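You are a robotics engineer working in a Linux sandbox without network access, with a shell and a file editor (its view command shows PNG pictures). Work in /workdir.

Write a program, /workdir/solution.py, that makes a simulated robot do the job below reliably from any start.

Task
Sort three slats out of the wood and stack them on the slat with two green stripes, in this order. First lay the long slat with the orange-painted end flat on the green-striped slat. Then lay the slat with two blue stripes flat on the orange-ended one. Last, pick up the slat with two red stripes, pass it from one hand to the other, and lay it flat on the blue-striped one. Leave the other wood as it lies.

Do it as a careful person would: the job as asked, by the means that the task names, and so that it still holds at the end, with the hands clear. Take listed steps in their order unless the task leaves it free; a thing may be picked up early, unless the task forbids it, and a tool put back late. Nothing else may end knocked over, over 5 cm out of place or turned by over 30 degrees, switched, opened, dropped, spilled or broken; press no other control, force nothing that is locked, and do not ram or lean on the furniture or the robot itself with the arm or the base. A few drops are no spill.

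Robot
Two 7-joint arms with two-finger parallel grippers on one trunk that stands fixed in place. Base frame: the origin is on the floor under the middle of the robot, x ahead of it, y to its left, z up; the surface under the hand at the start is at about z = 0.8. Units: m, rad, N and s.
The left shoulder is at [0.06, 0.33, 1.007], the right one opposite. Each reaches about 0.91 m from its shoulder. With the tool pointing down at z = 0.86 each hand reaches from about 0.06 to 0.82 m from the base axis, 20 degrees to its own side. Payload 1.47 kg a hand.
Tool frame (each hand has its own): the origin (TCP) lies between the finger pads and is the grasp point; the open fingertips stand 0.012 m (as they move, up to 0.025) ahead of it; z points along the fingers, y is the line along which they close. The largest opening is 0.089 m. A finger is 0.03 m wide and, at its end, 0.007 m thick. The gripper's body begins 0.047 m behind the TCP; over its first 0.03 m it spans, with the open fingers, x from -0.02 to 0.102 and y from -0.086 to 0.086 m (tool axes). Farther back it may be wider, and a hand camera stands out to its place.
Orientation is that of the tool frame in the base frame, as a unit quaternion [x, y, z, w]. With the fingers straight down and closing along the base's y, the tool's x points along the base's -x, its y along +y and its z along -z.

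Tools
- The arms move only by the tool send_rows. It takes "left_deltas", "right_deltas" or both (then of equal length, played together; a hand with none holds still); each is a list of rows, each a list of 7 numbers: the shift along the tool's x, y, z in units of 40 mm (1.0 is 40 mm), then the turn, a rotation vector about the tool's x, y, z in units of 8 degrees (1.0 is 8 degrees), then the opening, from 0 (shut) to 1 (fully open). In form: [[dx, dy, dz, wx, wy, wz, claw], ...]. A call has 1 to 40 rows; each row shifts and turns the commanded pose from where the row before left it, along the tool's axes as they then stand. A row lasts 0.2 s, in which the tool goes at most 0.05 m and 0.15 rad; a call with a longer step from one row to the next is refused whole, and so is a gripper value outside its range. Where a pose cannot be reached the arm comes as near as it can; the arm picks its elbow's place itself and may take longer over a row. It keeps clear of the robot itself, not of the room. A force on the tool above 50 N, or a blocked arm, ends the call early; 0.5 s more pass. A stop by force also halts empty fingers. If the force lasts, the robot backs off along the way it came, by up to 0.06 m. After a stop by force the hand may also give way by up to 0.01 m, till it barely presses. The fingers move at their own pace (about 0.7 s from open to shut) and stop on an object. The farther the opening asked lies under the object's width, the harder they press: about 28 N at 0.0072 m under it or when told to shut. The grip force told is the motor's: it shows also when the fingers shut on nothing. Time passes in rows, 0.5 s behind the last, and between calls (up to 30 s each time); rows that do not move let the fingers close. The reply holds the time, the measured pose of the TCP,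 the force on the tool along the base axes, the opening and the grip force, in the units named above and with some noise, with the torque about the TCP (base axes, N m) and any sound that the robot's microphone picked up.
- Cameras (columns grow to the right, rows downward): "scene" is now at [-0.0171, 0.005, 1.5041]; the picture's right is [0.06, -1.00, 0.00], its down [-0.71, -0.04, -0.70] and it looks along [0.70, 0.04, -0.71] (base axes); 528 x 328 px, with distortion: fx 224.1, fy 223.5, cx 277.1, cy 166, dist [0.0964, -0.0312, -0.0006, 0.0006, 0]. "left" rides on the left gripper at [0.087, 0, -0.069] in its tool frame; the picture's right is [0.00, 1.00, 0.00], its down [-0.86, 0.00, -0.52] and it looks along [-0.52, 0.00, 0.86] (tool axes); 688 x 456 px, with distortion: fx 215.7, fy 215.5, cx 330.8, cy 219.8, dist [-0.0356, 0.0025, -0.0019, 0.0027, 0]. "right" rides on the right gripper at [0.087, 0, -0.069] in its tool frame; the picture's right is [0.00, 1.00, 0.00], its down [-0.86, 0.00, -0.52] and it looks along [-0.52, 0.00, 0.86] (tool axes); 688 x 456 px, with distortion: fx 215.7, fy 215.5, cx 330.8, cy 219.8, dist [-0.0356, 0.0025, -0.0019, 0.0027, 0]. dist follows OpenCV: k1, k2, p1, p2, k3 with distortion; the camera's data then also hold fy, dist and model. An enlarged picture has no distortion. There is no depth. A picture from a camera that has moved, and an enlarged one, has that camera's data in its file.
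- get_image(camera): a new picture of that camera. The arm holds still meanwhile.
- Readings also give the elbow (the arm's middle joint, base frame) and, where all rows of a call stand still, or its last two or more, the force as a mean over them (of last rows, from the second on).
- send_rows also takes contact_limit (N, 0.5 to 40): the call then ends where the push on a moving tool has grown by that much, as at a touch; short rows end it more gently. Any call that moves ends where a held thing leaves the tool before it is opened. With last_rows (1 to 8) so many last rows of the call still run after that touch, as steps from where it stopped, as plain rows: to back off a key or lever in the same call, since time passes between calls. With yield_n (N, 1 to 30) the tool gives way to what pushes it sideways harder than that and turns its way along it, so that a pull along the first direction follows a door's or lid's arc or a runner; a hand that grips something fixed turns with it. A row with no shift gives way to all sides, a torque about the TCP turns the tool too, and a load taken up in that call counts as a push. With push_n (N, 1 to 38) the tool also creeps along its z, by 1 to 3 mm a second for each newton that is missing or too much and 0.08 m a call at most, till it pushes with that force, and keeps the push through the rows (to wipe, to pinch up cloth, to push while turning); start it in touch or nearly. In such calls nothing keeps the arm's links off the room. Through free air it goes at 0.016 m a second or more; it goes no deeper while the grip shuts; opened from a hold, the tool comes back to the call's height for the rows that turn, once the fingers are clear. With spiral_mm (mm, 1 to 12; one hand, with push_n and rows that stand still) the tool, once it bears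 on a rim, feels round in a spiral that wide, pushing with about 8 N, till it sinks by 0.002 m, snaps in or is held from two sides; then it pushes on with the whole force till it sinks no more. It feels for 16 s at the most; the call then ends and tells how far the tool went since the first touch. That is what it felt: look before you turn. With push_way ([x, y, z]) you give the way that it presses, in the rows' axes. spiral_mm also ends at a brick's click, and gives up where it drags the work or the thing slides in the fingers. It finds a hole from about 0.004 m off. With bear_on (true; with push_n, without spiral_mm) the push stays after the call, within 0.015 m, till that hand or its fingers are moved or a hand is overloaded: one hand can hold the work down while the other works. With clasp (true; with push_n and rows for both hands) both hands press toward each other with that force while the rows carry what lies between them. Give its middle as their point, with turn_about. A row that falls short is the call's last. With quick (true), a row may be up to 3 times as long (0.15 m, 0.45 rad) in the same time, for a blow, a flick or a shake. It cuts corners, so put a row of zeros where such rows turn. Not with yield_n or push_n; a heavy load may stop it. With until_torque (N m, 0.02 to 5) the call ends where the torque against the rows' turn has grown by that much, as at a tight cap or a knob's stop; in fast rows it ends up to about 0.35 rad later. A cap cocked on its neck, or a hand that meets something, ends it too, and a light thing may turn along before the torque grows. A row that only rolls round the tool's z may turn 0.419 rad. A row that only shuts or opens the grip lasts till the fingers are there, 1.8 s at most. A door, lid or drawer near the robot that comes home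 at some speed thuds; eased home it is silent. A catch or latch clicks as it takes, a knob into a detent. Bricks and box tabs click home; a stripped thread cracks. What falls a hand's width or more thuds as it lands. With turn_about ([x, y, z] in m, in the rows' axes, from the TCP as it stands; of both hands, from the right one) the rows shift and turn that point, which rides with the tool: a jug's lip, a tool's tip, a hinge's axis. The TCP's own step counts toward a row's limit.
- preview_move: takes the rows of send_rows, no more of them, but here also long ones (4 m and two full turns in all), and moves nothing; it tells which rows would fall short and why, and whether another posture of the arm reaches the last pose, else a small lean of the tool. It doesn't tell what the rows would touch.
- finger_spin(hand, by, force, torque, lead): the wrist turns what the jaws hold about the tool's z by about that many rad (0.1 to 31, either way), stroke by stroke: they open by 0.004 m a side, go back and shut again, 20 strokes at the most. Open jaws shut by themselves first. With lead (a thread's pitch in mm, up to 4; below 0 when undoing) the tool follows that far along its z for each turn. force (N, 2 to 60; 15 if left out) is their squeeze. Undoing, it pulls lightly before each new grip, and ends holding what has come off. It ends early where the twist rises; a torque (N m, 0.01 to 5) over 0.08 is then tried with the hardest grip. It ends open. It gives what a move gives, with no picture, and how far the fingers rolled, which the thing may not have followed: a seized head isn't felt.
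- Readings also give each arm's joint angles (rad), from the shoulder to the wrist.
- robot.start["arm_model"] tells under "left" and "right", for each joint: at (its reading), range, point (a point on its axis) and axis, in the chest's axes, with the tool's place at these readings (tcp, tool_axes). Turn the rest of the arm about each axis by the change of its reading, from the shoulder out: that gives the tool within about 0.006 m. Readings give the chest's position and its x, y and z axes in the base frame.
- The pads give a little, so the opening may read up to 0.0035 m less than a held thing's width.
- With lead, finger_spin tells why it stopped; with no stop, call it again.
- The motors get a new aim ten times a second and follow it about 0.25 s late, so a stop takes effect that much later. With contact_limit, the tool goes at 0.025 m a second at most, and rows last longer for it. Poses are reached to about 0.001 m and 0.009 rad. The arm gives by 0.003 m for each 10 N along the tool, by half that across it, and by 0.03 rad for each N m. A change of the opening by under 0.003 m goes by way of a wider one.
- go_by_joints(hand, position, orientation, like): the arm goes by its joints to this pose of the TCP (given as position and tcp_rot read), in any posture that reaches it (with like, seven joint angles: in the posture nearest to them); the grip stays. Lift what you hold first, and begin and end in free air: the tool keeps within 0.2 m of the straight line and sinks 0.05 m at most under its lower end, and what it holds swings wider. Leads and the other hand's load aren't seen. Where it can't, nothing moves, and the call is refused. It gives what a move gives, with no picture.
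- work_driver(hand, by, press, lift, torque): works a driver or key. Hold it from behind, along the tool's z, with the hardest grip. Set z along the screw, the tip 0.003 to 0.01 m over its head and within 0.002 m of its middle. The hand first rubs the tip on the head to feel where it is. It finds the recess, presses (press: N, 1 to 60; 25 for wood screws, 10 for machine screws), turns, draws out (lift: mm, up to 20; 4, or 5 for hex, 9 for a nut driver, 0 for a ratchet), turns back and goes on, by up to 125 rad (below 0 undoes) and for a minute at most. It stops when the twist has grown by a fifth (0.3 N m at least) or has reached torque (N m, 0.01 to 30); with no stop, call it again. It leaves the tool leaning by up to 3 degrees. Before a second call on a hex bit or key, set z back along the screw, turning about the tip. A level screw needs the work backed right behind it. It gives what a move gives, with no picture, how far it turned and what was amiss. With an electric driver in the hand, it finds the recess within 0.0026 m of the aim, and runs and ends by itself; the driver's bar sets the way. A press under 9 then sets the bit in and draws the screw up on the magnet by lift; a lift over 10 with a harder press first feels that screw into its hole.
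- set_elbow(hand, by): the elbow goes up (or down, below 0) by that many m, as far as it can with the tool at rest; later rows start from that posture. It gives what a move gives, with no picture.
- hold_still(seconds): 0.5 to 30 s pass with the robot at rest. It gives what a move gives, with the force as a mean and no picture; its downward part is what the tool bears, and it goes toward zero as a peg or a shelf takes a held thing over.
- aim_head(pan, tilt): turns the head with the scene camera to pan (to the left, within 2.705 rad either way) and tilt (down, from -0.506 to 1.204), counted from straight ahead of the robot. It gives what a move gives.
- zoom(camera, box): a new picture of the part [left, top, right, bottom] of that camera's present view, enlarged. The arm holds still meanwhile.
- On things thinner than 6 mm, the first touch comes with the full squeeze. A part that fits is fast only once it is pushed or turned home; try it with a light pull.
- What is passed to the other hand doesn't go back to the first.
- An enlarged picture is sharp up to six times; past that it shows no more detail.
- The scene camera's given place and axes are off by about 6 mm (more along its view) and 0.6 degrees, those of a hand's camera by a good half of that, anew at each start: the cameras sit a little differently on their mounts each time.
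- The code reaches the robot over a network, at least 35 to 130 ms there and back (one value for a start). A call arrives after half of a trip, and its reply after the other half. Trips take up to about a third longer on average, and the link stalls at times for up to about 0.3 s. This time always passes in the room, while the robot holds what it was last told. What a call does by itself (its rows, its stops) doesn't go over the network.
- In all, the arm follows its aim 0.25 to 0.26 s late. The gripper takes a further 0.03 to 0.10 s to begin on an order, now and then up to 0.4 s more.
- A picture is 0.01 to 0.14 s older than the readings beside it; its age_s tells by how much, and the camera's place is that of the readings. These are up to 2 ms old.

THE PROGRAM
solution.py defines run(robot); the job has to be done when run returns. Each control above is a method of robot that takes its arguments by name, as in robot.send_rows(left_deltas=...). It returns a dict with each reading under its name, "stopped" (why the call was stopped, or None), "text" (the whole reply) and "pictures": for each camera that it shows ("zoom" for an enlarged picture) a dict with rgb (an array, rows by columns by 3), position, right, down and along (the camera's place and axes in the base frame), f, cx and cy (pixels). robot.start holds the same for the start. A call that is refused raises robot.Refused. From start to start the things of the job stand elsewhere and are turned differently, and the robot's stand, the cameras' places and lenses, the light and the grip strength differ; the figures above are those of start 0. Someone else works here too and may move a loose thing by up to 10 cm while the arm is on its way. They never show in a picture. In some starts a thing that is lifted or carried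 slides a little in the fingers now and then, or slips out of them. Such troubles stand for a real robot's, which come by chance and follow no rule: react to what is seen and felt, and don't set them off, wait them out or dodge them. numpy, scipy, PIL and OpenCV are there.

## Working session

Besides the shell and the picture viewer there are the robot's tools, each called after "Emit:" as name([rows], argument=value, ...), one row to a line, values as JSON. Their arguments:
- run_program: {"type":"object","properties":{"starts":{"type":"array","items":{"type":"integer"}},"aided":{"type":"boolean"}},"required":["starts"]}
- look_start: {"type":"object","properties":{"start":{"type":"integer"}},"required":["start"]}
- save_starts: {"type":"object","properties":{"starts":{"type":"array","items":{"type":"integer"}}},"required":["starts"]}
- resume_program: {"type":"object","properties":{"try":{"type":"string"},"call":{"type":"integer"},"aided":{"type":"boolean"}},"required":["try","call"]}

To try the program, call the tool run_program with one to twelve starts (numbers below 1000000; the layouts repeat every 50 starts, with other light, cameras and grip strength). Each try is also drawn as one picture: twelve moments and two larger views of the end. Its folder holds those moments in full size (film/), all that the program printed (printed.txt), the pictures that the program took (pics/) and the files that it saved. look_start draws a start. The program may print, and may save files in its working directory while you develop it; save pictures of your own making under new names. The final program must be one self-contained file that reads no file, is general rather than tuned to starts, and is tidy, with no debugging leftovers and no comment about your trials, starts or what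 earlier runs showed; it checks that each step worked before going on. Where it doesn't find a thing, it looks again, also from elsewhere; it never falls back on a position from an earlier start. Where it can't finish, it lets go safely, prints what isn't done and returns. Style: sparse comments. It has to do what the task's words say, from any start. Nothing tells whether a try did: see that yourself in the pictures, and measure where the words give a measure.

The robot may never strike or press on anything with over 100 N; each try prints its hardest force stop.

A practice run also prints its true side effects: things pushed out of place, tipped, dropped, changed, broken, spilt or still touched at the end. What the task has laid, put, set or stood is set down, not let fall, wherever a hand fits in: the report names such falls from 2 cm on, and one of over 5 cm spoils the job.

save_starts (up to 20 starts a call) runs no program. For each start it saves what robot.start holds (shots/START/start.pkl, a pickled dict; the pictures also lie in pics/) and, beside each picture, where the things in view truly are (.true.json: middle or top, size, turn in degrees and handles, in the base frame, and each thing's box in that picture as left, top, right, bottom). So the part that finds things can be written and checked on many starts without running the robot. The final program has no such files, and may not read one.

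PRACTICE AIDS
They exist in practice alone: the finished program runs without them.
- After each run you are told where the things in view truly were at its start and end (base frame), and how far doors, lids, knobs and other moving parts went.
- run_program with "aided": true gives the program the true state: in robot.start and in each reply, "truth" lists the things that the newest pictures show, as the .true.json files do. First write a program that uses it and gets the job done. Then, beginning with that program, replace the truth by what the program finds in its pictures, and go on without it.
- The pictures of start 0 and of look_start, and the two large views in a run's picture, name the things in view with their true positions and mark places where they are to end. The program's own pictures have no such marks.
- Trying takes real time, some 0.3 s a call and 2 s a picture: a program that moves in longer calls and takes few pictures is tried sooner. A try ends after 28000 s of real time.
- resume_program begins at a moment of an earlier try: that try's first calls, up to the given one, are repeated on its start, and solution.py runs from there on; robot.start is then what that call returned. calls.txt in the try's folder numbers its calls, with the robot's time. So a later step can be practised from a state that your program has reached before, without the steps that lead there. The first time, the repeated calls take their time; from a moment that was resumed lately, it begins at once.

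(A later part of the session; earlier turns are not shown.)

View /workdir/runs/023_start49/film.png

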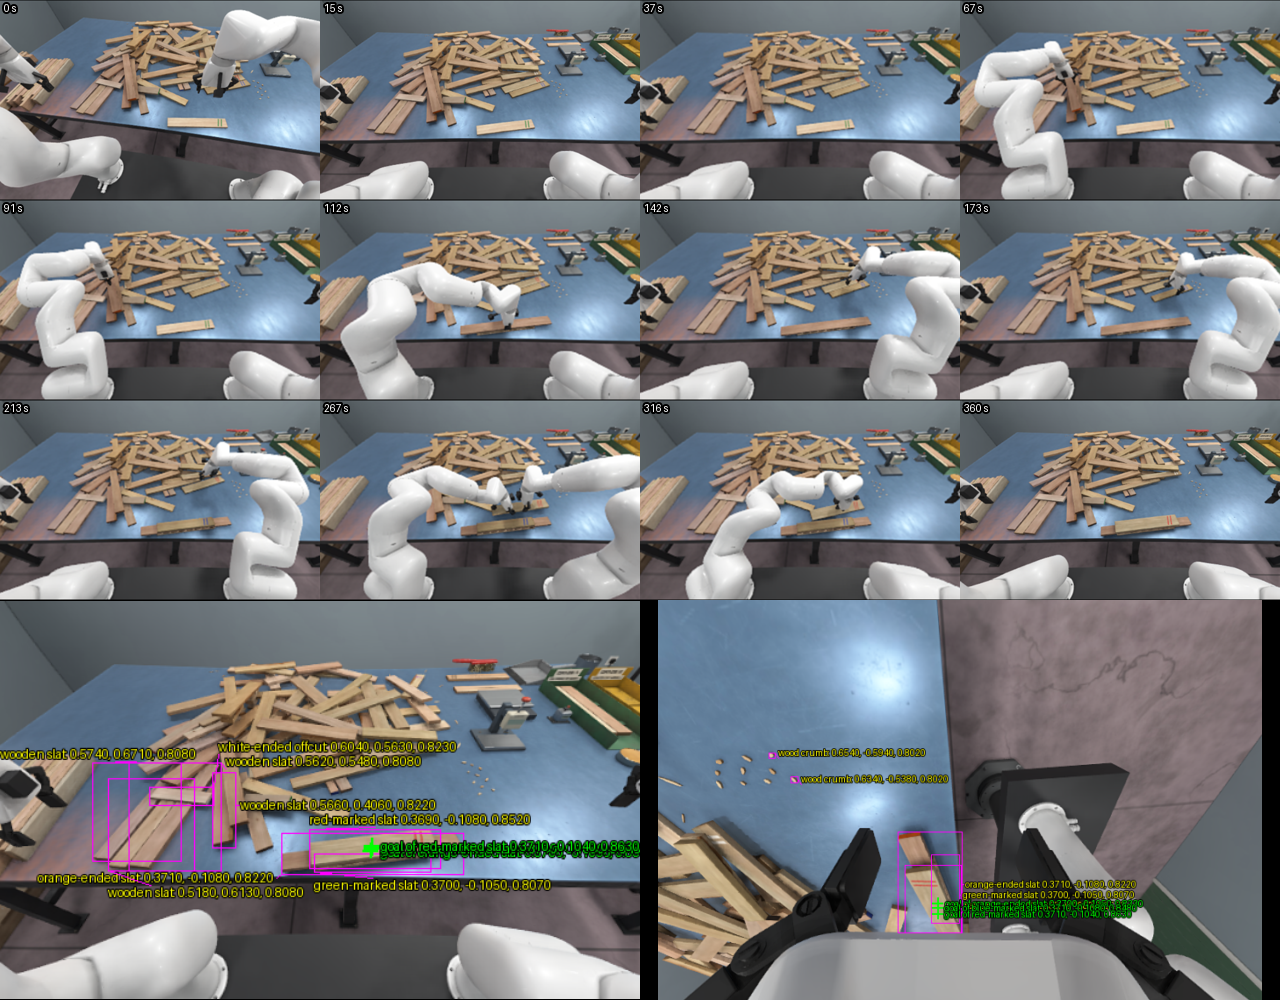

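View /workdir/ends_final.png

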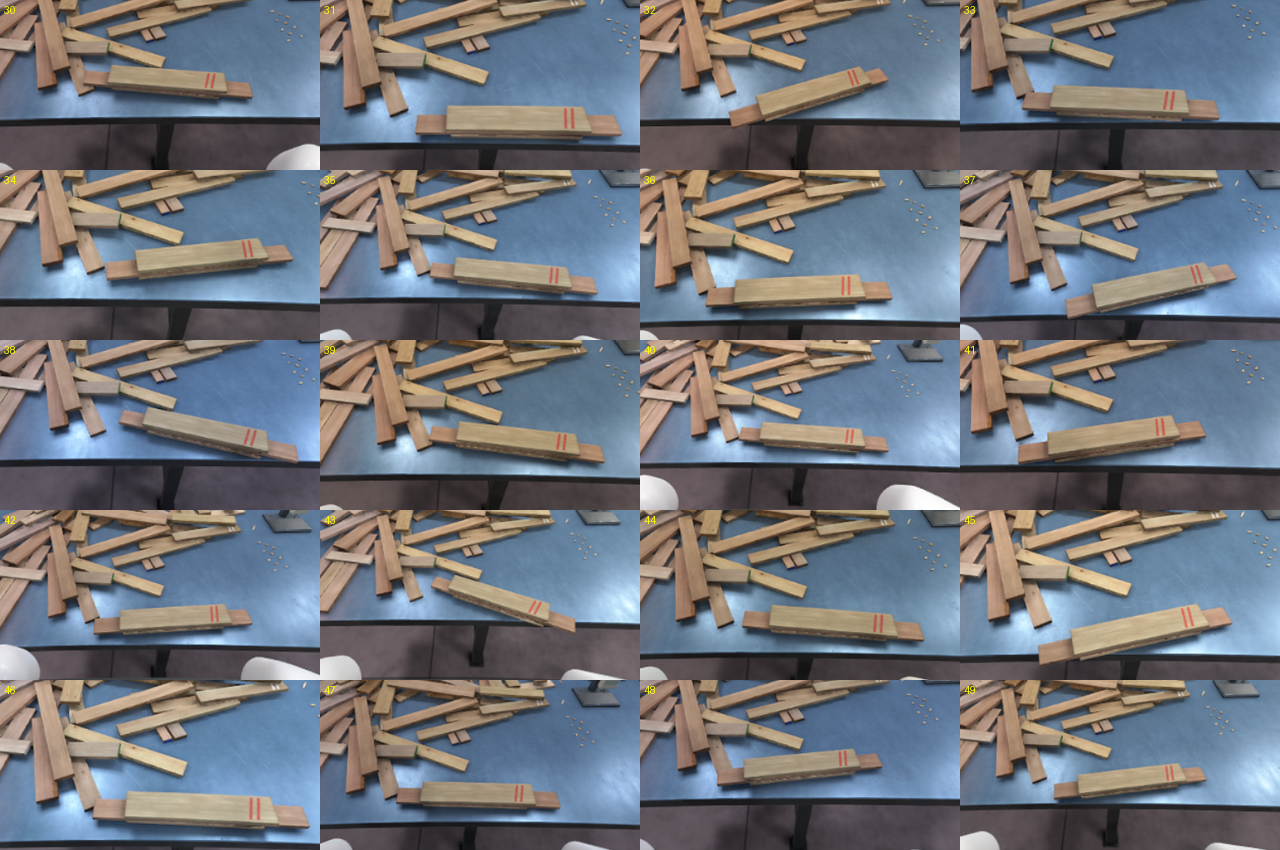

